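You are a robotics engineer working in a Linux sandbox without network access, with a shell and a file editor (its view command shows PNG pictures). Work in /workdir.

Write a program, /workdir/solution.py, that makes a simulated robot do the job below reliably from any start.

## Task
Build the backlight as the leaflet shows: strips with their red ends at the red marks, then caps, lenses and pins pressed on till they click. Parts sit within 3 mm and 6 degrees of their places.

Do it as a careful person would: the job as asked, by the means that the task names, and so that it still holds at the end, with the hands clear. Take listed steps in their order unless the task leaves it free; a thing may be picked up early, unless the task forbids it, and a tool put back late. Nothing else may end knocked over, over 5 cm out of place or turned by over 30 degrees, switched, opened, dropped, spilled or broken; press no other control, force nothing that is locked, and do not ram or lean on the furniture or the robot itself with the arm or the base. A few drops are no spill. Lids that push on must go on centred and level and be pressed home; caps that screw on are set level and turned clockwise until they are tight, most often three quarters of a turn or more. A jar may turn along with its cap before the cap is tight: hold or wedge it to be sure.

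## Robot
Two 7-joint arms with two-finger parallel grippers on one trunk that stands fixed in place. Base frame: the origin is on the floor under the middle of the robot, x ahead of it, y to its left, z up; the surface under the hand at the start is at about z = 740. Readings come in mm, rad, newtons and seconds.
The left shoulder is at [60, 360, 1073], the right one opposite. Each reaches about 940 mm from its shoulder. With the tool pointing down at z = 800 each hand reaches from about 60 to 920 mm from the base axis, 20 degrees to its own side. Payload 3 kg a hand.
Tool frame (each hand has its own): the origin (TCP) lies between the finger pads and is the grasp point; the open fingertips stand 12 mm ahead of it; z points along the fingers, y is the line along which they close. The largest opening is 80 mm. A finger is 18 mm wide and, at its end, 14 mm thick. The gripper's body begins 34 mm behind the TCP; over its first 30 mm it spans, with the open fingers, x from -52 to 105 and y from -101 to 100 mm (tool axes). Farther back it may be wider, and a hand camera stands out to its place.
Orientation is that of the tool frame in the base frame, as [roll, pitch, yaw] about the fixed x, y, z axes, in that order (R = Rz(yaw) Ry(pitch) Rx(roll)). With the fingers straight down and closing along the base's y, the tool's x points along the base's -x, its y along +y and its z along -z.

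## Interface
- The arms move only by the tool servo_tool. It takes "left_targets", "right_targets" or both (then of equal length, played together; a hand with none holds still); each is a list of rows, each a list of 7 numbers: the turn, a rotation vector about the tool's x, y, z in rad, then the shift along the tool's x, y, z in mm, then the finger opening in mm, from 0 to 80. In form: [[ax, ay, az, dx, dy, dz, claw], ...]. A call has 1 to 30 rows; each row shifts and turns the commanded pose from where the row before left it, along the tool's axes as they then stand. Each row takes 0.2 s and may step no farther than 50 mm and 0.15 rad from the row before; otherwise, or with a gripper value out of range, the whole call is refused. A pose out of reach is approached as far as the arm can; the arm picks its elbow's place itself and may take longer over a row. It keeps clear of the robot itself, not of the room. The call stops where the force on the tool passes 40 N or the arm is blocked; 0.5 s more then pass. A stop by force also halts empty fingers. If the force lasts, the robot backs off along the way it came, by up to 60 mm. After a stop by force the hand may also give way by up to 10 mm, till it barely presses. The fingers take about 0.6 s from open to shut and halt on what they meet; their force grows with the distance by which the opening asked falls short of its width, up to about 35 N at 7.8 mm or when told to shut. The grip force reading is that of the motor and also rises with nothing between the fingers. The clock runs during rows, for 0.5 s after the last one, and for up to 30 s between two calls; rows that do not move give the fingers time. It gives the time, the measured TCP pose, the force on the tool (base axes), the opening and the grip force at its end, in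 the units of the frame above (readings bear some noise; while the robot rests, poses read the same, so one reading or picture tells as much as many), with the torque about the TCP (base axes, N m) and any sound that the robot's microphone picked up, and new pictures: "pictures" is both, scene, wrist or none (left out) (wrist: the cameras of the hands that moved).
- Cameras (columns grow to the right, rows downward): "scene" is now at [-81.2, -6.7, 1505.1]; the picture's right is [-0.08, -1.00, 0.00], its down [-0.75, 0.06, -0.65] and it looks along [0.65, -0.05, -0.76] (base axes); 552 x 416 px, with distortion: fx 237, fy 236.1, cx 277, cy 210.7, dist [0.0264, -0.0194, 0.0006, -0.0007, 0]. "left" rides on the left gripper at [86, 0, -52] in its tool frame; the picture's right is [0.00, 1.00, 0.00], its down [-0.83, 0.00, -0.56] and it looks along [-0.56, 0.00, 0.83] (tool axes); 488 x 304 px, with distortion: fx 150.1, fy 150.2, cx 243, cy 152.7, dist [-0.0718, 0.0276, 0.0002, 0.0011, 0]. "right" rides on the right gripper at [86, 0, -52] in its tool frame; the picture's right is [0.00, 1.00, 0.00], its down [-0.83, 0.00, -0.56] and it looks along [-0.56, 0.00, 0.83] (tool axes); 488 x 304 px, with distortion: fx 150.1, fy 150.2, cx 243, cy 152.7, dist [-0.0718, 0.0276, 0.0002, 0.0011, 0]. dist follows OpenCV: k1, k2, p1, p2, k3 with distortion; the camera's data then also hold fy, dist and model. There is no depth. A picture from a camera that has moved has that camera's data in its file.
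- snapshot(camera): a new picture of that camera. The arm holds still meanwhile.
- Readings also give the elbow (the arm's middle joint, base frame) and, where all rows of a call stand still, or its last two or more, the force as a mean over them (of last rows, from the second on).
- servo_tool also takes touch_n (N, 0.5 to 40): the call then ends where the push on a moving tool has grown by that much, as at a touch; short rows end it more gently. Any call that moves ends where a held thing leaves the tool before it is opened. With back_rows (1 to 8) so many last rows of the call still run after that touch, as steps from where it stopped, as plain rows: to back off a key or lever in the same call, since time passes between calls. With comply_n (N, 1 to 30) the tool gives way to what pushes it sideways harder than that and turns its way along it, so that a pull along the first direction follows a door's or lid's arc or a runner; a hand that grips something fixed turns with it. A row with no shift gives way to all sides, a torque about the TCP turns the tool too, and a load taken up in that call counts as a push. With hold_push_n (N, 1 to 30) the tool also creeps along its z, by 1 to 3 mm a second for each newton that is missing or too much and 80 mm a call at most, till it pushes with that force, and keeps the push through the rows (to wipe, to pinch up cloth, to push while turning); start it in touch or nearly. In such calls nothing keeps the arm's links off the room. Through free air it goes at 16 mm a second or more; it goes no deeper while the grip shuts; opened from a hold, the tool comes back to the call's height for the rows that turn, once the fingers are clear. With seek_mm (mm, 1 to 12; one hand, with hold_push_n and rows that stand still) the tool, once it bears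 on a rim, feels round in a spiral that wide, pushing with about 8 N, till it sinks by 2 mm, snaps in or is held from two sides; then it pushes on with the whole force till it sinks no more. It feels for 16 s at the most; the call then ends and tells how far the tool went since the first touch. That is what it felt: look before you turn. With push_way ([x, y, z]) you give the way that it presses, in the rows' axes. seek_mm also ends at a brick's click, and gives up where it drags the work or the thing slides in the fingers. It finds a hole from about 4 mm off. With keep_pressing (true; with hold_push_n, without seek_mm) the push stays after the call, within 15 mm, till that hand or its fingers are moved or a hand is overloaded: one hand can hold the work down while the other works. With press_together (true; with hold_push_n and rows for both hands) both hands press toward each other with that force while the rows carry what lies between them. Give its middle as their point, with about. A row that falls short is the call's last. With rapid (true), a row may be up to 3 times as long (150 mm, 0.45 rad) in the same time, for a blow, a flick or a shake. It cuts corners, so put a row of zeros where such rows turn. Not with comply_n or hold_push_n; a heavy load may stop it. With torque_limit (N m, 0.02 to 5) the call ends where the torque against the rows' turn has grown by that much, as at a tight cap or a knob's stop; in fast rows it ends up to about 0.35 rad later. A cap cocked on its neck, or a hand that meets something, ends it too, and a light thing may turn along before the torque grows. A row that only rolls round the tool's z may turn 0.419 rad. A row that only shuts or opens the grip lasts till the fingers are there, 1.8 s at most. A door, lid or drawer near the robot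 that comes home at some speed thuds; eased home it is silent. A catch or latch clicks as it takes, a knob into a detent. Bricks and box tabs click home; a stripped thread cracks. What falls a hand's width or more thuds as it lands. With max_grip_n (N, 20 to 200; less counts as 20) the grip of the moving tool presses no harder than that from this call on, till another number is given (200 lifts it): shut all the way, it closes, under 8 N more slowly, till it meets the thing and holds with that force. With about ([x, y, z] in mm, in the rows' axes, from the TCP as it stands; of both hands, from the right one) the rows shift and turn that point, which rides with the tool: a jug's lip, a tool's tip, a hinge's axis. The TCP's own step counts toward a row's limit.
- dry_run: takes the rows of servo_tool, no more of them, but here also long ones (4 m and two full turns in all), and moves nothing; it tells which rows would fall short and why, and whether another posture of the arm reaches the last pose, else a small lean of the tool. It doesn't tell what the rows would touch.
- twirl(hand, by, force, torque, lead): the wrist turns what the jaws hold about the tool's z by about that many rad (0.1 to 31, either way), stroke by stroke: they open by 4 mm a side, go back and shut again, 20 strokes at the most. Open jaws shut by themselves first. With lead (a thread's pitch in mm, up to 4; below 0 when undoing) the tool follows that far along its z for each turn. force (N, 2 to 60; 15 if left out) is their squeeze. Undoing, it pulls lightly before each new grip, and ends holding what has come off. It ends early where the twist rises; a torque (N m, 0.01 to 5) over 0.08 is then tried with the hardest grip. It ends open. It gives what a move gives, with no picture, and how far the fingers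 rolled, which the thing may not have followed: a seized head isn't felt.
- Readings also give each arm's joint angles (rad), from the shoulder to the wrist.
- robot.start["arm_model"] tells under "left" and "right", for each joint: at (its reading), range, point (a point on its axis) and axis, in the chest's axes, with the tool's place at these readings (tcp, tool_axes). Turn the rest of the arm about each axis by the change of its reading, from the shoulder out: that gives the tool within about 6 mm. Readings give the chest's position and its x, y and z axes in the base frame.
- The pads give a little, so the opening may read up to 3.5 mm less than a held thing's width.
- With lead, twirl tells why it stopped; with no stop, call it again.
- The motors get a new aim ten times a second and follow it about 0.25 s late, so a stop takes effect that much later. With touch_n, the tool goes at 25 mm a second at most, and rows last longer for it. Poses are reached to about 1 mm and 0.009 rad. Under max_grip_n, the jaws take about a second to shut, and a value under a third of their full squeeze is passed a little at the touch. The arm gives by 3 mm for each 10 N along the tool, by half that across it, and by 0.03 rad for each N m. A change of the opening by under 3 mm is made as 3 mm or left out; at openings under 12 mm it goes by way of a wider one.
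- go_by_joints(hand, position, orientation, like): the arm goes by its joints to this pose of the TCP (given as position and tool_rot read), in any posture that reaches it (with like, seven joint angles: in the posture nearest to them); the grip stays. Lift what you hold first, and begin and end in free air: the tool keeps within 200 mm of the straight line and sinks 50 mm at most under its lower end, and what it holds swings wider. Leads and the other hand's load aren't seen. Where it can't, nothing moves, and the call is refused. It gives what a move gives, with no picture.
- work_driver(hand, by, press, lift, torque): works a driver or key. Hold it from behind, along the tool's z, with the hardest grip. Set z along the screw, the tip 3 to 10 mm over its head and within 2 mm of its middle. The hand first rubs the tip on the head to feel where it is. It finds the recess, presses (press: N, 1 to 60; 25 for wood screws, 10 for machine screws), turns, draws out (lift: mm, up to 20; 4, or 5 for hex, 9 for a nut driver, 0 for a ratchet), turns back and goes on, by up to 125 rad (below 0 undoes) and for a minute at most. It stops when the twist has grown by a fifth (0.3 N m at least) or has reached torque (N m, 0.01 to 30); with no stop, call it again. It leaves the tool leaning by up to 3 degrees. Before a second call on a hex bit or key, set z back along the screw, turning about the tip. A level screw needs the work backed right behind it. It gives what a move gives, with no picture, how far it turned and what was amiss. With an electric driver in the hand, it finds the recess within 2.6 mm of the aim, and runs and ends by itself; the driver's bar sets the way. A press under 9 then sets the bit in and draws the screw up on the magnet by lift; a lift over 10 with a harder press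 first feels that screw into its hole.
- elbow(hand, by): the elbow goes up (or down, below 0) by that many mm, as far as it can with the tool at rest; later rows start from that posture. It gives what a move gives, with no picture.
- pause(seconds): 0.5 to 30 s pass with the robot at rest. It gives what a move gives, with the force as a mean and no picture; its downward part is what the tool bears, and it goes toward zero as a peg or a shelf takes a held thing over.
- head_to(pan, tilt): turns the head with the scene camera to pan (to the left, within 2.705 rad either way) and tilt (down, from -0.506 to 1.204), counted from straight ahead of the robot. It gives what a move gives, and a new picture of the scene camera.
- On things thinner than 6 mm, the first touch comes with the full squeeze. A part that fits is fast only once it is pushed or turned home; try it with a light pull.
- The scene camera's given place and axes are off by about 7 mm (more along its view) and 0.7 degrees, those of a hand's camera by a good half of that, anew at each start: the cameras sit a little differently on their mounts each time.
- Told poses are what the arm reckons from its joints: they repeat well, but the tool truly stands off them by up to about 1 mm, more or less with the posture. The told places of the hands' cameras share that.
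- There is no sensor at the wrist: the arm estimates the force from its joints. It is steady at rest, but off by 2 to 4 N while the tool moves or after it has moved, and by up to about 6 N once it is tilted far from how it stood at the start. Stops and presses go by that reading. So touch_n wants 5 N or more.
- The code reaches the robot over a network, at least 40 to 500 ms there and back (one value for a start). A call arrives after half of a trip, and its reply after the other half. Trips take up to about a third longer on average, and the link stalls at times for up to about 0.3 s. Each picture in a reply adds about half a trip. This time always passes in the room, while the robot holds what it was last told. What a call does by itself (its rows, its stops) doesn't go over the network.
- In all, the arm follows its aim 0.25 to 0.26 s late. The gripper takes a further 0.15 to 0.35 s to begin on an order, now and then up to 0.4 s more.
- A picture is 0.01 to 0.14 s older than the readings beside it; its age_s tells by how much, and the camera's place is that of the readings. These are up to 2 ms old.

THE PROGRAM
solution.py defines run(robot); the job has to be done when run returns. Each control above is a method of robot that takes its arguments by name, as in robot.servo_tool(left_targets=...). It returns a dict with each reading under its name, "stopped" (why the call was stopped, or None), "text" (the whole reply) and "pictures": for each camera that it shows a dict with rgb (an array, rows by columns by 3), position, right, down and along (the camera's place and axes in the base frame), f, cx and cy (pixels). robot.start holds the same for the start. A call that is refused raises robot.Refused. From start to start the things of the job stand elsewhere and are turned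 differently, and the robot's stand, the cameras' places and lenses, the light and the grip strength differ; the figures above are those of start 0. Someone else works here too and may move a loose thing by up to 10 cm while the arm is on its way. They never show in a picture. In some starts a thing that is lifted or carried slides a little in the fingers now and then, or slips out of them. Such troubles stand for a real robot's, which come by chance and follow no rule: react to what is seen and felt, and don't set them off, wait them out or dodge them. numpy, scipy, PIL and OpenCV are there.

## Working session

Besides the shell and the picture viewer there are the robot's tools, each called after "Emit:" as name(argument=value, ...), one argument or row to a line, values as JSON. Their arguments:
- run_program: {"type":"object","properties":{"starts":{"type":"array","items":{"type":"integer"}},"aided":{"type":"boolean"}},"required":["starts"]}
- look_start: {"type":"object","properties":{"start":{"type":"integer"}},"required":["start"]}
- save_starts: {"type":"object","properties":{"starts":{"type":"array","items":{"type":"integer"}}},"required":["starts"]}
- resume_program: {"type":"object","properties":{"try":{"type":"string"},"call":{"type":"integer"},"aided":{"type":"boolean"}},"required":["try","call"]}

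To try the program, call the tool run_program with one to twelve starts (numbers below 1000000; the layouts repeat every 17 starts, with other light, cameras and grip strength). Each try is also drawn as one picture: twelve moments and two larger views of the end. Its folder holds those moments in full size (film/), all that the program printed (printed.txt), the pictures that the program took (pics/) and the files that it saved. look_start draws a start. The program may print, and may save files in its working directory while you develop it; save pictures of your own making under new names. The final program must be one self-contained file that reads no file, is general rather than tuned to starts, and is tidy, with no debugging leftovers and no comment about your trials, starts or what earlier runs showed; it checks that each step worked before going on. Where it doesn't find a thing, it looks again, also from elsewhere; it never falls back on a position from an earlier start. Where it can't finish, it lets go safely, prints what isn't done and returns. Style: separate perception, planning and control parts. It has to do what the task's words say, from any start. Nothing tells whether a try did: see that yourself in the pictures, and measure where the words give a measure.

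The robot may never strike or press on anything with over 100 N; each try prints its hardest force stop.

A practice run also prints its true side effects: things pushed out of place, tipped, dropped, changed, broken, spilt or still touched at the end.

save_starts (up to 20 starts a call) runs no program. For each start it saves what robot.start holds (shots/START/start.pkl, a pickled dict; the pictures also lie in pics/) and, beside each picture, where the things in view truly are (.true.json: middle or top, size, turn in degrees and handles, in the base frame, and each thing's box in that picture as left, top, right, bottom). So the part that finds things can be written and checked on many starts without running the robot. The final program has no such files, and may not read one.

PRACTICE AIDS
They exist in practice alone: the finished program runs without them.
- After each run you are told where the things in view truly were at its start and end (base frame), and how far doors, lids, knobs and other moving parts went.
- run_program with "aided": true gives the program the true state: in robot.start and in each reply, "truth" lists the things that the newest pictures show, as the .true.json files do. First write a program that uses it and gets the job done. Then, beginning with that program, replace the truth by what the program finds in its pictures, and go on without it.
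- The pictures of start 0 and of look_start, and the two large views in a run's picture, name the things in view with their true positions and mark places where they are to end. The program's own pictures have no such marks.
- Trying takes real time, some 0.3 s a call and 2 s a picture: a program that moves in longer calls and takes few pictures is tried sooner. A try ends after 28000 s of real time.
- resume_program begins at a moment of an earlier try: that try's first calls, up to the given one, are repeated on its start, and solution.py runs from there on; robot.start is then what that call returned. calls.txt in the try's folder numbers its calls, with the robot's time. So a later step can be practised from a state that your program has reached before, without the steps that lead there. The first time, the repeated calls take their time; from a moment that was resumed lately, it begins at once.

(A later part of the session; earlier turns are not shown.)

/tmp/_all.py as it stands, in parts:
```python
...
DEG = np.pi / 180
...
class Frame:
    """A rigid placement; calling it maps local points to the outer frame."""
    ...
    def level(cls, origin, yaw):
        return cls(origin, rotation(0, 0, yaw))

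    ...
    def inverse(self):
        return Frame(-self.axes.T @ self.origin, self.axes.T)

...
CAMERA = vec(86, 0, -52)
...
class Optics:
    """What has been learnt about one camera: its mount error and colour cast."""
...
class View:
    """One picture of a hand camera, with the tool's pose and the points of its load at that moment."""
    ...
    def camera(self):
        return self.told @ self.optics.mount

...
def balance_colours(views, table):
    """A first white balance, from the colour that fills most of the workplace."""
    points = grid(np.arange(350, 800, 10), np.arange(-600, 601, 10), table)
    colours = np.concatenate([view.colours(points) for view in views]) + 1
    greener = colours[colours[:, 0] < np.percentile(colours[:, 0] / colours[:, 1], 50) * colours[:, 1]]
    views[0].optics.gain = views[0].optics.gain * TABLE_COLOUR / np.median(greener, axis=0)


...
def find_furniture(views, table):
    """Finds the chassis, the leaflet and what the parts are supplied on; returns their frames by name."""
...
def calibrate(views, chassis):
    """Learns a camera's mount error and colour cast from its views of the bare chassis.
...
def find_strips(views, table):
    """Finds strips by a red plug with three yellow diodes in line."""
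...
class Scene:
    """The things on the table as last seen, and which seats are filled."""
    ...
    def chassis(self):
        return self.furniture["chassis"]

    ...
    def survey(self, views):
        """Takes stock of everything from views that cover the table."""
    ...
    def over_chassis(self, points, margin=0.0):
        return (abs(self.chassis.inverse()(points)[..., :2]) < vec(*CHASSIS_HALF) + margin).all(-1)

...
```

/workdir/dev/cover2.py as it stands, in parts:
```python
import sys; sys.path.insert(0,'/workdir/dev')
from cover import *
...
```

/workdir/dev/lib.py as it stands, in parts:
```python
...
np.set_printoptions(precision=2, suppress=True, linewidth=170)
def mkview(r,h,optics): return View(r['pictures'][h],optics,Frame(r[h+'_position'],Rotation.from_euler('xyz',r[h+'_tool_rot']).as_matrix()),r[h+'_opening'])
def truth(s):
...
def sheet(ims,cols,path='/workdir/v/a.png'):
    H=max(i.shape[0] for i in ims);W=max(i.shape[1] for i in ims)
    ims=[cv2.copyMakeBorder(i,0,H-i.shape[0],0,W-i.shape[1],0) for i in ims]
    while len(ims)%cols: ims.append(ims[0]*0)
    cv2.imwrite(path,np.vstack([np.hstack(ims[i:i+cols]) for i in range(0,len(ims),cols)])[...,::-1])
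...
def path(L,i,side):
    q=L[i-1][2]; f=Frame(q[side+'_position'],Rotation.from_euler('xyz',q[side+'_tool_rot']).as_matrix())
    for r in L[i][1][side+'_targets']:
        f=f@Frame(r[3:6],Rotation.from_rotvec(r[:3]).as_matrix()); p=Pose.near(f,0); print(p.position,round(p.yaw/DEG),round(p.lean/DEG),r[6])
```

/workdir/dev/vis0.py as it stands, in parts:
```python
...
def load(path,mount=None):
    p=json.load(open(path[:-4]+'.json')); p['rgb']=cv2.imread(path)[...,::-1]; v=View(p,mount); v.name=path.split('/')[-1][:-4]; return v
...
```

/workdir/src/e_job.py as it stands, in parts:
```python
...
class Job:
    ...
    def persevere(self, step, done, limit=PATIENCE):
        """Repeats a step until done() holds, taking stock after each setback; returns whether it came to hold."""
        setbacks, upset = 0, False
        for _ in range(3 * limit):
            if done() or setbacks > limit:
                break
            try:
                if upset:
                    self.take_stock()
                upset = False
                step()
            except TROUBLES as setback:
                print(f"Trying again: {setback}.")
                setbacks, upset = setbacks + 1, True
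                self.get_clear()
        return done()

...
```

```bash
cd /workdir && cat > dev/pics.py <<'E'
"""pics.py run n n n ... [k=scale] : the program's own pictures by number"""
import sys; sys.path.insert(0,'/workdir/dev')
from lib import *
run=sys.argv[1]; ims=[]; k=1; cols=3
for a in sys.argv[2:]:
    if a.startswith('k='): k=float(a[2:]); continue
    if a.startswith('c='): cols=int(a[2:]); continue
    f=glob.glob(f'/workdir/runs/{run}/pics/{int(a):03d}_*.png')[0]; im=cv2.resize(cv2.imread(f)[...,::-1],None,fx=k,fy=k,interpolation=cv2.INTER_CUBIC); j=json.load(open(f[:-3]+'json'))
    cv2.putText(im,f.split('/')[-1][:-4]+' '+str(np.round(j['position']).astype(int)),(4,14),0,.5,(255,255,0),1); ims.append(im)
sheet(ims,cols)
E
python3 dev/pics.py 035_start171 38 42 55 60 64 86 104 106 123 124 128 129; sed -n 30,110p runs/035_start171/calls.txt | awk '{printf "%s:%s%s ",$1,$2,($4=="servo_tool"?"":"("$4")")}'
```

```text
30:136.2 31:137.1 32:143.3 33:146.2 34:147.7 35:149.2 36:152.1 37:154.7 38:157.6 39:159.9 40:162.9 41:165.8 42:168.4 43:171.3 44:190.6 45:193.2 46:194.8 47:197.4 48:200.1 49:202.2 50:203.7 51:205.0 52:206.7 53:208.7 54:210.0 55:213.6 56:216.8 57:219.7 58:222.2 59:225.1 60:227.6 61:230.8 62:233.7 63:236.4 64:239.2 65:260.6 66:262.6 67:263.5 68:267.4 69:270.3 70:273.0 71:275.4 72:278.3 73:280.7 74:283.9 75:286.6 76:288.8 77:291.7 78:307.6 79:312.1 80:313.6 81:315.1 82:317.9 83:319.6 84:321.9 85:323.6 86:325.6 87:327.0 88:330.9 89:333.8 90:336.5 91:339.3 92:341.7 93:344.4 94:347.3 95:350.0 96:352.9 97:370.2 98:373.1 99:375.0 100:378.4 101:380.1 102:382.6 103:383.6 104:385.2 105:386.9 106:389.2 107:392.6 108:395.4 109:397.0 110:400.0 
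```

View /workdir/v/a.png

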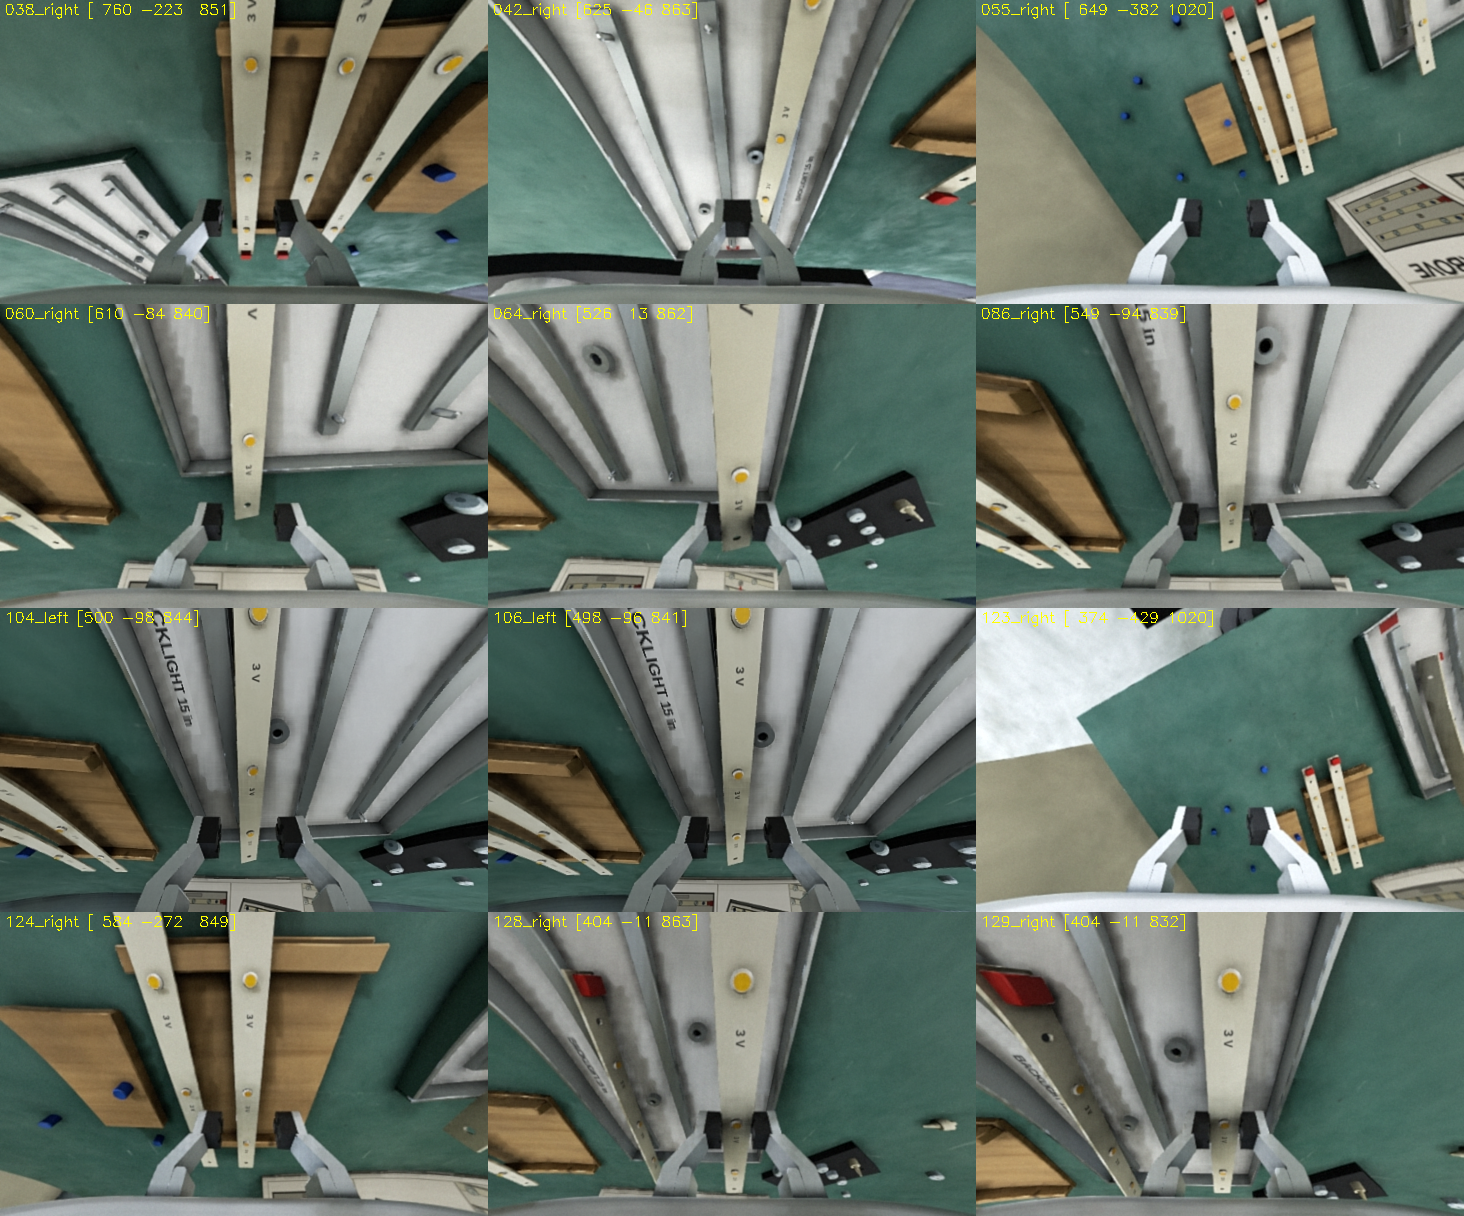

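```bash
cd /workdir && python3 dev/pics.py 035_start171 190 206 224 227 228 310 324 325 406 417 421 426; grep -n "def strip_in_hand" -A25 src/*.py
```

```text
src/b3_parts.py:222:def strip_in_hand(view, hold):
src/b3_parts.py-223-    """Where a strip lies in the tool's frame, even if it has slid or swung between the pads, or None."""
src/b3_parts.py-224-    spread, best = (3, 1, 1.5, 0.02, 0.03, 0.01), (0.7, None)
src/b3_parts.py-225-    for shift, swing in itertools.product((0, -7, 7), vec(0, -4, 4, -9, 9, -15, 15) * DEG):
src/b3_parts.py-226-        guess = Frame((shift, 0, 0), rotation(0, swing, 0)) @ hold
src/b3_parts.py-227-        fit = fit_outline([view.of_load], strip_outline, nudged(view.tool @ guess), spread, (5, 3, 2, 2))
src/b3_parts.py-228-        if fit.support > best[0] and fit.count > 25:
src/b3_parts.py-229-            best = (fit.support, guess @ Frame.nudge(fit.values))
src/b3_parts.py-230-        if best[0] > 0.82:
src/b3_parts.py-231-            break
src/b3_parts.py-232-    return best[1]
```

View /workdir/v/a.png

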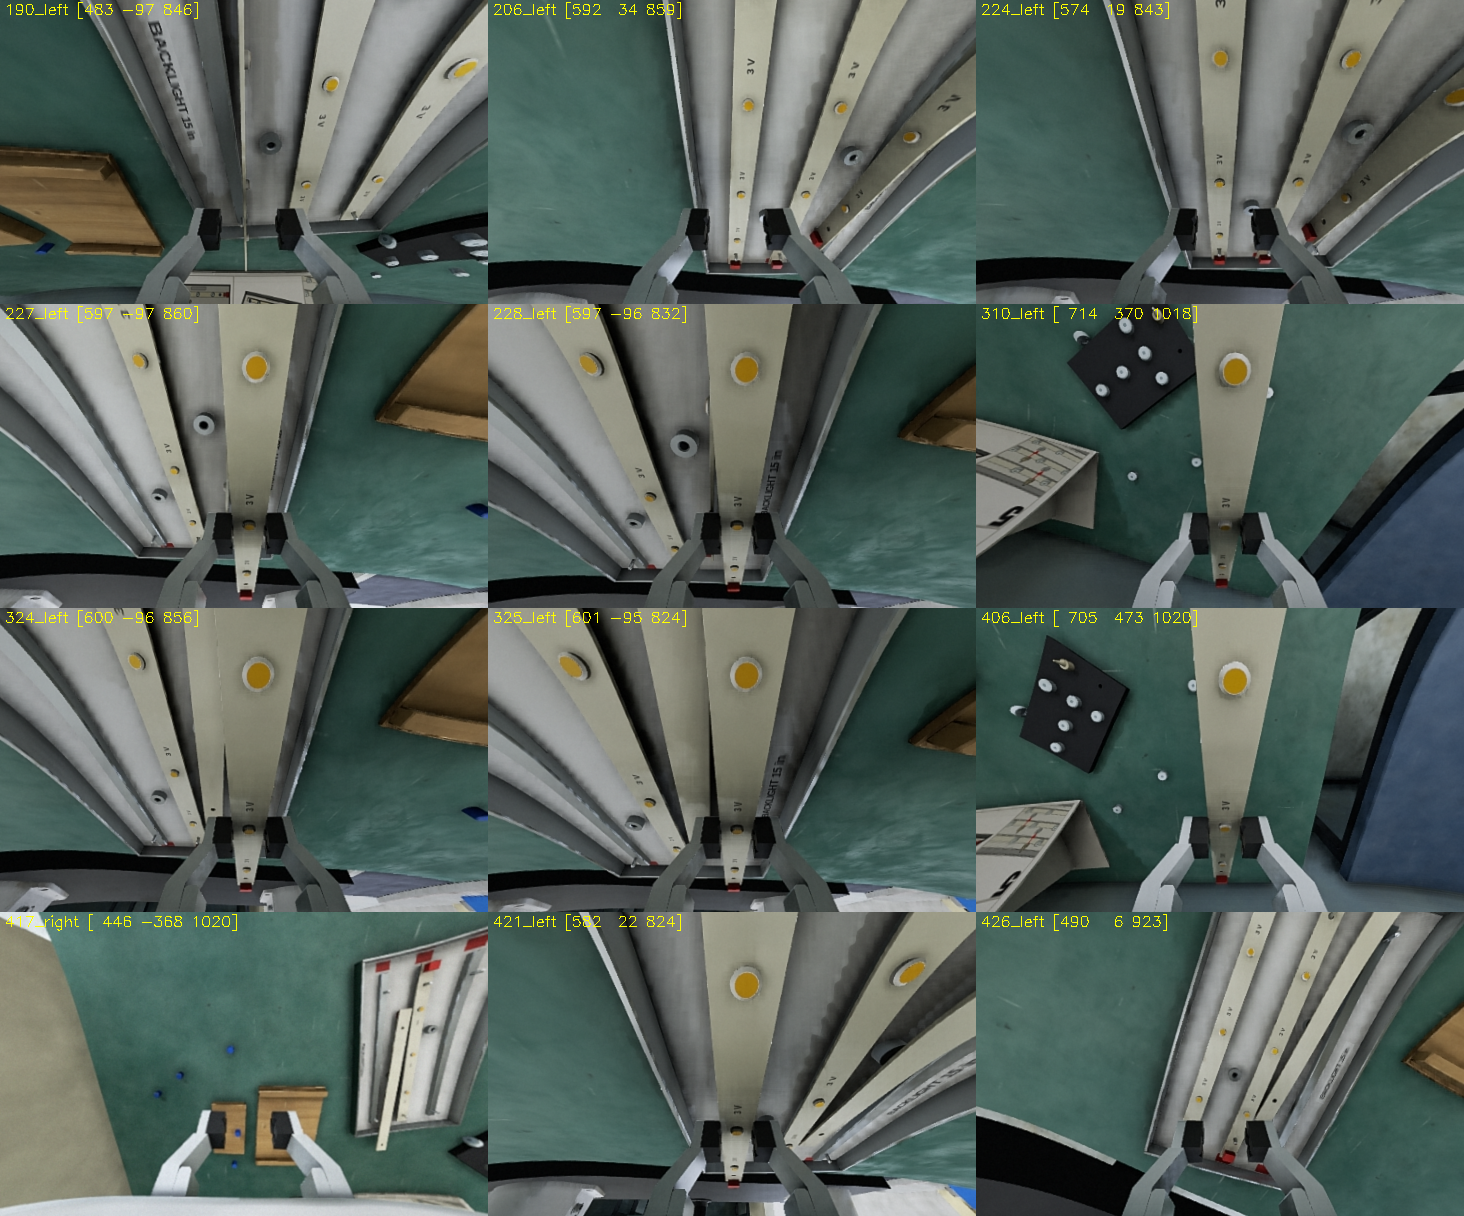

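```bash
cd /workdir && cat src/b1_view.py
```

```text
# =============================================================================
# Perception: pictures and outline fitting
# =============================================================================

# Colour mixes in which the inside of an outline is brighter than its outside.
BRIGHT = vec(1, 1, 1) / 3
DARK = -BRIGHT
PALE = vec(1, 0, 0)
RED = vec(1, -0.5, -0.5)
BLUE = vec(-0.5, -0.5, 1)
YELLOW = vec(0.5, 0.5, -1)
NOT_GREEN = vec(2, -1.8, 0)
# Stands for an outline whose inside may differ from its outside in any way.
ANY = np.zeros(3)

TABLE_COLOUR = vec(70, 105, 97)


def colour_test(reds, blues, greens=(0, 999)):
    """A test for colours whose red and blue, as shares of green, and whose green lie in those ranges."""
    def test(rgb):
        red, green, blue = np.moveaxis(rgb + 2, -1, 0)
        return ((reds[0] * green < red) & (red < reds[1] * green) & (blues[0] * green < blue)
                & (blue < blues[1] * green) & (greens[0] < green) & (green < greens[1]))
    return test


is_table = colour_test((0.5, 0.79), (0.8, 1.06), (35, 170))
is_neutral = colour_test((0.82, 1.12), (0.8, 1.15), (62, 999))
is_pale = colour_test((0.82, 1.12), (0.78, 1.15), (125, 999))
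is_beige = colour_test((0.95, 1.15), (0.72, 0.94), (50, 999))
is_black = colour_test((0.8, 1.3), (0.9, 1.4), (0, 66))
is_wood = colour_test((1.08, 1.7), (0.35, 0.86))
is_blue = colour_test((0, 1.0), (1.35, 99), (20, 999))
is_red = colour_test((1.9, 99), (0.6, 2.0), (15, 999))


@dataclass
class Optics:
    """What has been learnt about one camera: its mount error and colour cast."""
    mount: Frame = field(default_factory=Frame)
    gain: np.ndarray = field(default_factory=lambda: np.ones(3))
    calibrated: bool = False

    @property
    def doubt(self):
        """How far off the gripper may seem to be."""
        return 1.0 if self.calibrated else 5.0


class View:
    """One picture of a hand camera, with the tool's pose and the points of its load at that moment."""

    def __init__(self, picture, optics, tool, opening, load=()):
        self.rgb = np.asarray(picture["rgb"], np.float32)
        self.optics, self.tool = optics, tool
        self.gripper_boxes = [*finger_boxes(opening), PALM_BOX]
        self.load_boxes = [(load.min(0), load.max(0))] if len(load) else []
        left, _, right = np.linalg.svd(
            np.array([picture["right"], picture["down"], picture["along"]], float).T)
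        self.told = Frame(picture["position"], left @ right)
        self.focal = vec(picture["f"], picture.get("fy", picture["f"]))
        self.centre = vec(picture["cx"], picture["cy"])
        self.distortion = np.asarray(picture.get("dist", np.zeros(5)), float)
        self.backdrop = None

    @property
    def camera(self):
        return self.told @ self.optics.mount

    @property
    def of_load(self):
        """The same view for looking at the load instead of past it."""
        view = copy.copy(self)
        view.load_boxes = []
        return view

    def project(self, points):
        local = self.camera.inverse()(points)
        depth = np.maximum(local[..., 2], 1.0)
        x, y = local[..., 0] / depth, local[..., 1] / depth
        k1, k2, p1, p2, k3 = self.distortion
        r2 = x * x + y * y
        bulge = 1 + r2 * (k1 + r2 * (k2 + r2 * k3))
        bent = np.stack([x * bulge + 2 * p1 * x * y + p2 * (r2 + 2 * x * x),
                         y * bulge + p1 * (r2 + 2 * y * y) + 2 * p2 * x * y], -1)
        return np.clip(bent * self.focal + self.centre, -1e4, 1e4)

    def sees(self, points, border=3):
        """Which points lie in the picture and are not behind the gripper or its load."""
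        pixels = self.project(points)
        size = vec(*self.rgb.shape[1::-1])
        seen = ((pixels > border) & (pixels < size - 1 - border)).all(-1)
        to_tool = self.tool.inverse()
        eye = to_tool(self.camera.origin)
        step = 1 / (to_tool(np.asarray(points, float)[seen]) - eye + 1e-9)
        free = np.ones(len(step), bool)
        for low, high in self.gripper_boxes + self.load_boxes:
            a = (low - self.optics.doubt - eye) * step
            b = (high + self.optics.doubt - eye) * step
            enter, leave = np.minimum(a, b).max(-1), np.maximum(a, b).min(-1)
            free &= (enter > leave) | (enter > 1) | (leave < 0)
        seen[seen] = free
        return seen

    def shows(self, part):
        return self.sees(part.centre + ring(12, 0, 6)).all() and unit(self.camera.origin - part.centre)[2] > 0.5

    def overlooks(self, part, ground):
        """Whether the line of sight to a part is steep enough and passes over all that stands before it."""
        ray = unit(self.camera.origin - part.centre)
        return ray[2] > 0.3 and ground.clears(part.centre + np.arange(8, 60, 2)[:, None] * ray, 0, 1.5)

    @property
    def rays(self):
        """The direction of every pixel."""
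        height, width, _ = self.rgb.shape
        flat = (grid(range(width), range(height))[..., :2] - self.centre) / self.focal
        flat = cv2.undistortPoints(flat.reshape(-1, 1, 2), np.eye(3), self.distortion).reshape(height, width, 2)
        return unit(np.dstack([flat, np.ones((height, width))]) @ self.camera.axes.T)

    def at_height(self, rays, height):
        eye = self.camera.origin
        return eye + rays * (height - eye[2]) / np.minimum(rays[..., 2:], -0.01)

    def blobs(self, test, rays, allowed=True):
        """The mean ray and the number of pixels of each region that passes a colour test."""
        mask = test(self.rgb * self.optics.gain) & allowed & (rays[..., 2] < -0.45)
        count, labels = cv2.connectedComponents(mask.astype(np.uint8))
        sums = np.stack([np.bincount(labels[mask], rays[mask][:, k], count) for k in range(3)], -1)
        return list(zip(unit(sums), np.bincount(labels[mask], minlength=count)))[1:]

    def colours_at(self, pixels):
        pixels = pixels.astype(np.float32)
        return self.optics.gain.astype(np.float32) * cv2.remap(
            self.rgb, pixels[..., 0], pixels[..., 1], cv2.INTER_LINEAR,
            borderMode=cv2.BORDER_REPLICATE)

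    def colours(self, points):
        """The colours of those points that can be seen."""
        points = np.asarray(points, float).reshape(-1, 3)
        points = points[self.sees(points)]
        return self.colours_at(self.project(points)[None])[0] if len(points) else np.zeros((0, 3))

    def find_edges(self, points, outline, axes, reach):
        """Searches across an outline for the steepest fall in its colour mix.

        Returns which points are visible, at which an edge was found, the
        outward normals in the picture and the edge's offsets along them.
        """
        pixels = self.project(points)
        along = unit(self.project(points + 0.1 * outline.tangents @ axes.T) - pixels)
        normals = np.stack([-along[:, 1], along[:, 0]], -1)
        steps = np.arange(-reach - 2, reach + 2.01, 0.25)
        colours = self.colours_at(pixels[:, None] + steps[:, None] * normals[:, None])
        falls = -4 * gaussian_filter1d(colours, 2.2, axis=1, order=1)
        fall = np.where(outline.mixes.any(1)[:, None], np.einsum("nsc,nc->ns", falls, outline.mixes),
                        np.hypot(falls @ BRIGHT * 0.7, falls @ YELLOW * 1.5))
        inner = fall[:, 8:-8]
        peaks = (inner >= fall[:, 7:-9]) & (inner >= fall[:, 9:-7])
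        favour = 1 - 0.4 * (steps[8:-8] / reach) ** 2
        best = np.where(peaks, inner * favour, -1).argmax(1)
        index = np.arange(len(points))
        before, peak, after = (fall[index, best + k] for k in (7, 8, 9))
        offsets = steps[best + 8] + 0.125 * (before - after) / np.minimum(before - 2 * peak + after, -1e-6)
        visible = self.sees(points)
        return visible, visible & peaks[index, best] & (peak > 4.0), normals, offsets


@dataclass
class Outline:
    """Points on a thing's edges, running anticlockwise round the brighter side."""
    points: np.ndarray
    tangents: np.ndarray
    mixes: np.ndarray

    @classmethod
    def of(cls, points, tangents, mix):
        return cls(points, unit(tangents), np.tile(mix, (len(points), 1)))

    @classmethod
    def join(cls, outlines):
        return cls(*(np.concatenate(column) for column in zip(*(vars(o).values() for o in outlines))))

    @classmethod
    def line(cls, start, end, mix, spacing=3.0, trim=0.0):
        start, end = vec(*start), vec(*end)
        length = np.linalg.norm(end - start)
        shares = np.linspace(trim, length - trim, max(2, round((length - 2 * trim) / spacing) + 1)) / length
        return cls.of(start + shares[:, None] * (end - start), np.tile(end - start, (len(shares), 1)), mix)

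    @classmethod
    def rectangle(cls, xs, ys, z, mix, spacing=3.0, trim=2.0):
        corners = [(xs[0], ys[0], z), (xs[1], ys[0], z), (xs[1], ys[1], z), (xs[0], ys[1], z)]
        return cls.join([cls.line(a, b, mix, spacing, trim)
                         for a, b in zip(corners, corners[1:] + corners[:1])])

    @classmethod
    def circle(cls, centre, radius, mix, count=16):
        spokes = ring(1.0, 0.0, count)
        return cls.of(vec(*centre) + radius * spokes, np.cross(UP, spokes), mix)

    @classmethod
    def silhouette(cls, pieces, eye, mix, spacing=1.5):
        """The outer contour of a union of convex point sets, as seen from eye."""
        ahead = unit(np.concatenate(pieces).mean(0) - eye)
        right = unit(np.cross(ahead, vec(0.36, 0.48, 0.8) if abs(ahead[2]) < 0.4 else vec(1, 0, 0)))
        basis = np.stack([right, np.cross(right, ahead)], -1)

        def flat(points):
            return (100 * (points - eye) @ basis / ((points - eye) @ ahead)[:, None]).astype(np.float32)

        hulls = [piece[cv2.convexHull(flat(piece), returnPoints=False)[:, 0]] for piece in pieces]
        outlines = []
        for hull in hulls:
            loop = np.vstack([hull, hull[:1]])
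            run = np.concatenate([[0], np.linalg.norm(np.diff(flat(loop), axis=0), axis=1).cumsum()])
            at = np.arange(0.01, run[-1], spacing)
            side = np.searchsorted(run, at) - 1
            sides = loop[side + 1] - loop[side]
            points = loop[side] + sides * ((at - run[side]) / (run[side + 1] - run[side]))[:, None]
            keep = np.ones(len(points), bool)
            for other in hulls:
                if other is not hull:
                    polygon = flat(other)
                    keep &= [cv2.pointPolygonTest(polygon, p.tolist(), True) < -0.7 for p in flat(points)]
            outlines.append(cls.of(points[keep], sides[keep], mix))
        return cls.join(outlines)

    def where(self, keep):
        return Outline(*(column[keep] for column in vars(self).values()))


@dataclass
class Fit:
    values: np.ndarray
    support: float
    count: int


def fit_outline(views, outline_from, place, spread, reaches, start=None):
    """Moves a model until its outline lies on the edges in all the views.

    outline_from(eye) gives the outline for an eye in the model's frame, and
    place(values, view) the model's frame.  spread is how far each value is
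    expected to lie from zero, reaches the search widths in pixels.  The
    result's support is the share of the visible outline that lies on an edge.
    """
    spread = np.asarray(spread, float)
    values = np.zeros(len(spread)) if start is None else np.array(start, float)
    hits = shown = 0
    for reach in reaches:
        slopes, misses, mixes, shown = [], [], [], 0
        for view in views:
            frame = place(values, view)
            outline = outline_from(frame.inverse()(view.camera.origin))
            if not len(outline.points):
                continue
            visible, found, normals, offsets = view.find_edges(frame(outline.points), outline, frame.axes, reach)
            points = outline.points[found]
            base = view.project(frame(points))
            moved = [view.project(place(values + 0.01 * step, view)(points)) for step in np.diag(spread)]
            slopes.append(100 * np.einsum("knc,nc->nk", np.array(moved) - base, normals[found]))
            misses.append(offsets[found])
            mixes.append(outline.mixes[found])
            shown += visible.sum()
        if sum(map(len, misses)) < 6:
            return Fit(values, 0.0, 0)
        misses = np.concatenate(misses)
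        # Blur makes bright things look a little larger; allow for it in each colour mix.
        groups = np.unique(np.concatenate(mixes), axis=0, return_inverse=True)[1].ravel()
        slopes = np.hstack([np.concatenate(slopes), 0.25 * np.eye(groups.max() + 1)[groups]])
        pull = np.zeros(slopes.shape[1])
        pull[:len(spread)] = values / spread
        step = np.zeros(slopes.shape[1])
        for scale in np.geomspace(reach, max(0.35, reach / 6), 5):
            weights = 1 / (1 + ((misses - slopes @ step) / scale) ** 2) / 0.5 ** 2
            weighted = slopes.T * weights
            step = np.linalg.solve(weighted @ slopes + np.eye(len(step)), weighted @ misses - pull)
        values = values + step[:len(spread)] * spread
        hits = int((abs(misses - slopes @ step) < 0.7).sum())
    return Fit(values, hits / max(shown, 1), hits)
```

```bash
cd /workdir && cat > dev/final.py <<'E'
"""rebuilds views and the calibration of a run of the final program from its pictures"""
import sys; sys.path.insert(0,'/workdir/dev')
from lib import *
import os
CAMF=Frame(CAMERA,np.array([[0,1,0],[-np.cos(34*DEG),0,-np.sin(34*DEG)],[-np.sin(34*DEG),0,np.cos(34*DEG)]]).T)
class Try:
    def __init__(s,run,table=740.8):
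        s.run=run; s.files={int(os.path.basename(f).split('_')[0]):f for f in glob.glob(f'/workdir/runs/{run}/pics/*.png') if not os.path.basename(f).startswith('000')}
        s.nums=sorted(s.files); c=f'/tmp/fin_{run}.pkl'
        if os.path.exists(c): s.optics,s.scene=pickle.load(open(c,'rb')); return
        s.optics={h:Optics() for h in ('left','right')}
        V={h:[s.view(n,30) for n in s.nums[:8] if s.side(n)==h] for h in s.optics}
        for h in V: balance_colours(V[h],740)
        sc=s.scene=Scene(); sc.survey(V['left']+V['right']); sc.table=table
        for h in V:
            V[h]+=[s.view(n,50) for n in s.nums[8:18] if s.side(n)==h]
            calibrate(V[h],Frame.level((*sc.chassis.origin[:2],table),sc.chassis.yaw))
        sc.survey(V['left']+V['right']); pickle.dump((s.optics,sc),open(c,'wb'))
    def side(s,n): return s.files[n][:-4].split('_')[-1]
    def view(s,n,opening=30):
        f=s.files[n]; p=json.load(open(f[:-3]+'json')); p['rgb']=cv2.imread(f)[...,::-1]
        v=View(p,s.optics[s.side(n)],Frame(),opening); v.tool=v.told@CAMF.inverse(); return v
    def after(s,n,k=8): return [s.view(m) for m in [m for m in s.nums if m>=n][:k]]
def ff(f): 
    return None if f is None else f'{f.origin.round(1)} rpy{Rotation.from_matrix(f.axes).as_euler("xyz",degrees=True).round(1)}'
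E
cat > /tmp/a1.py <<'E'
import sys; sys.path.insert(0,'/workdir/dev')
from final import *
T=Try('035_start171'); sc=T.scene; print(ff(sc.chassis)); inv=sc.chassis.inverse()
for n in (47,75,91,114,150,164,177,193,210,310,406):
    V=T.after(n); ch=find_furniture(V,sc.table)['chassis']; S=find_strips(V,sc.table)
    print(n,ff(ch))
    for s in S:
        if sc.over_chassis(s.origin,30): print('     ',ff(ch.inverse()@s))
for n in (38,60,64,86,104,106,190,206,224): print(n,ff(inv@T.view(n).tool))
E
python3 /tmp/a1.py
```

```text
[501.  -53.7 740.8] rpy[ 0.  0. 11.]
47 [500.7 -53.8 740.8] rpy[ 0.  0. 11.]
      [ 62.8 -49.1  11.2] rpy[-12.1   0.1  -3.5]
75 [500.1 -54.  740.8] rpy[ 0.   0.  10.9]
      [ 62.5 -51.   10.1] rpy[-7.3 -0.1 -5.9]
91 [500.4 -54.1 740.8] rpy[ 0.   0.  10.9]
      [ 62.5 -46.8  16.3] rpy[-8.8 -3.1 -4.1]
114 [500.3 -54.1 740.8] rpy[ 0.   0.  10.9]
150 [500.5 -53.8 740.8] rpy[ 0.   0.  10.9]
      [ 0.7 -0.9 13.5] rpy[-0.1 -0.1 -0.2]
      [-0.2 60.8 13.5] rpy[-0.7  0.1 -0. ]
164 [500.7 -54.2 740.8] rpy[ 0.   0.  10.9]
      [ 0.8 -0.3 13.5] rpy[ 1.4 -0.1 -0.2]
      [ 0.4 59.7 13.7] rpy[ 2.2 -0.  -0.1]
177 [500.6 -54.1 740.8] rpy[ 0.   0.  10.9]
      [ 0.7 -0.  12.9] rpy[ 0.9 -0.2 -0.1]
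      [-0.3 61.  13.3] rpy[-0.4 -0.2  0.1]
      [ 65.  -47.   20.3] rpy[-7.4 -3.  -5. ]
193 [500.6 -54.1 740.8] rpy[ 0.   0.  10.9]
      [ 0.7 -0.5 13.8] rpy[ 1.   0.  -0.2]
      [ 3.2 66.7 25.4] rpy[-1.3 -2.3  1. ]
210 [500.4 -53.9 740.8] rpy[ 0.   0.  10.9]
      [ 0.7 -0.8 13.9] rpy[ 1.2  0.  -0.2]
      [ 0.3 59.1 14.2] rpy[ 1.3  0.1 -0. ]
310 [501.3 -54.6 740.8] rpy[ 0.  0. 11.]
      [ 0.3 -0.6 13.3] rpy[ 0.4 -0.  -0.2]
406 [501.2 -54.6 740.8] rpy[ 0.   0.  10.8]
      [ 0.5 -0.9 13.5] rpy[-0.3 -0.1 -0.2]
38 [ 136.8 -199.    58.1] rpy[-179.9    0.1  -11.1]
60 [186.5 -55.7  47.6] rpy[180.   -0.  176.5]
64 [123.8  60.9  70.4] rpy[ 179.9    0.4 -179.8]
86 [126.1 -57.6  47.3] rpy[-179.9    0.8  174.1]
104 [ 79.1 -50.3  56.5] rpy[-179.6    3.5  175.4]
106 [ 78.1 -48.4  54. ] rpy[179.8   3.6 175.4]
190 [ 62.8 -47.8  58. ] rpy[-179.9    3.3  174.3]
206 [22.5 67.  62.4] rpy[-179.9   -2.5    1. ]
224 [-0.8 58.  50.7] rpy[-180.     0.6   -0.2]
```

```bash
cd /workdir && cat > /tmp/a2.py <<'E'
import sys; sys.path.insert(0,'/workdir/dev')
from final import *
T=Try('035_start170'); sc=T.scene; print(ff(sc.chassis))
st=[n for n in T.nums[18:] if T.view(n).camera.origin[2]>1000]; print(st)
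V=T.after(st[0]); ch=find_furniture(V,sc.table)['chassis']
for s in find_strips(V,sc.table): print('     ',ff(ch.inverse()@s))
E
python3 /tmp/a2.py
for d in runs/*/detail.txt; do awk -v f=$d '/ADVANCE/{k=$3} /!!/{ if (k=="None" && $0 !~ /built|Not done/) print f, substr($0,1,90)}' $d; done | sed 's/runs.//; s/.detail.txt//; s/Trying again: //' | awk '{r=$1; $1=""; $2="";$3=""; a[r]=a[r] ";" $0} END{for(r in a) print r, substr(a[r],1,230)}' | sort | tail -40; python3 - <<'E'
import pickle
L=pickle.load(open('/workdir/runs/030_start155/log.pkl','rb'))
print([t for t in L[0][2]['truth'] if 'strip' in t['name']][:1])
E
```

```text
[562.1 -33.4 740.8] rpy[ 0.   0.  16.8]
[91, 93, 94, 95, 96, 99, 100, 101, 102]
      [ 0.   0.  11.6] rpy[2.5 0.8 0.1]
      [-0.1 59.9 12.4] rpy[ 0.6 -0.2  0. ]
      [ -0.4 -60.4  13.5] rpy[-0.4 -0.1 -0.1]
013_start23 ;   the right hand lost its load.;   the right hand lost its load.
013_start24 ;   no strip that can be taken is in sight.
013_start31 ;   the strip did not go over its studs.;   the strip did not go over its studs.;   the right hand lost its load.
014_start24 ;   the chassis is not where it was.;   the chassis is not where it was.;   the chassis is not where it was.
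015_start24 ;   the chassis is not where it was.
015_start26 ;   the chassis is not where it was.;   the right hand lost its load.
017_start45 ;   the right hand lost its load.
018_start52 ;   Traceback (most recent call last):
018_start53 ;   Traceback (most recent call last):
018_start54 ;   Traceback (most recent call last):
018_start55 ;   Traceback (most recent call last):
018_start57 ;   Traceback (most recent call last):
018_start58 ;   Traceback (most recent call last):
018_start59 ;   Traceback (most recent call last):
018_start61 ;   Traceback (most recent call last):
018_start63 ;   Traceback (most recent call last):
018_start64 ;   Traceback (most recent call last):
018_start65 ;   Traceback (most recent call last):
018_start67 ;   Traceback (most recent call last):
020_start57 ;   the right hand lost its load.
020_start61 ;   the right hand lost its load.
022_start82 ;   the right hand lost its load.;   the left hand lost its load.
026_start131 ;   the right hand lost its load.
[{'name': 'diode strip', 'centre': [673.0, -222.0, 762.0], 'size': [300.0, 20.0, 9.0], 'yaw': 0.0, 'tilt': 0, 'foot_top_z': [758.0, 767.0]}]
```

```bash
cd /workdir; ls; wc -l src/*.py; cat src/*.py | cmp - solution.py && echo same; ls bak | tail -20
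```

```text
__pycache__
bak
dev
pics
runs
shots
solution.py
src
start0
v
   336 src/a_geometry.py
   284 src/b1_view.py
   265 src/b2_chassis.py
   232 src/b3_parts.py
   300 src/b4_scene.py
    62 src/c1_reach.py
    56 src/c2_relief.py
   412 src/c3_planner.py
   233 src/d_arm.py
   456 src/e_job.py
  2636 total
same
final_023.py
final_024.py
final_029.py
final_035.py
src_017
src_020
src_022
src_026
src_028_drawback
src_029
```

```bash
cd /workdir; cat dev/endview.py; python3 dev/endview.py 035 165:585,0,-18 166:623,-10,-93 167:699,-2,-169 168:614,7,-91 169:713,2,-94 170:564,-36,17
```

```text
"""endview.py run start:x,y,yaw ... : plan of the chassis, each spot from the latest picture that shows it past the gripper"""
import sys; sys.path.insert(0,'/workdir/dev')
from lib import *
import os
CAM=Frame(CAMERA,np.array([[0,1,0],[-.829,0,-.559],[-.559,0,.829]]).T)
def view(png):
    p=json.load(open(png[:-3]+'json')); p['rgb']=cv2.imread(png)[...,::-1]
    v=View(p,Optics(),Frame(),80); v.tool=v.told@CAM.inverse()
    v.gripper_boxes=[b for o in (0,25,50) for b in finger_boxes(o)]+[PALM_BOX]; return v
ims=[]
for a in sys.argv[2:]:
    s,c=a.split(':'); x,y,yaw=map(float,c.split(','))
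    ch=Frame.level((x,y,740),yaw*DEG); k=1.2
    P=sorted([f for f in glob.glob(f'/workdir/runs/{sys.argv[1]}_start{s}/pics/*.png') if 'scene' not in f],key=lambda f:-int(os.path.basename(f).split('_')[0]))
    pts=ch(grid(np.arange(-176,176,1/k),-np.arange(-104,104,1/k),17)); im=np.zeros((*pts.shape[:2],3),np.uint8); todo=np.ones(pts.shape[:2],bool); used=[]
    for f in P[:45]:
        v=view(f); ok=todo&v.sees(pts)&(unit(v.camera.origin-pts)[...,2]>.55)
        if ok.sum()<600 or v.camera.origin[2]<880: continue
        im[ok]=cv2.remap(v.rgb,*np.moveaxis(v.project(pts).astype(np.float32),-1,0),cv2.INTER_CUBIC).clip(0,255)[ok]; todo&=~ok; used.append(os.path.basename(f).split('_')[0])
    cv2.putText(im,f'{s}: '+' '.join(used),(4,12),0,.45,(255,255,0),1)
    ims.append(im)
sheet(ims,3)
```

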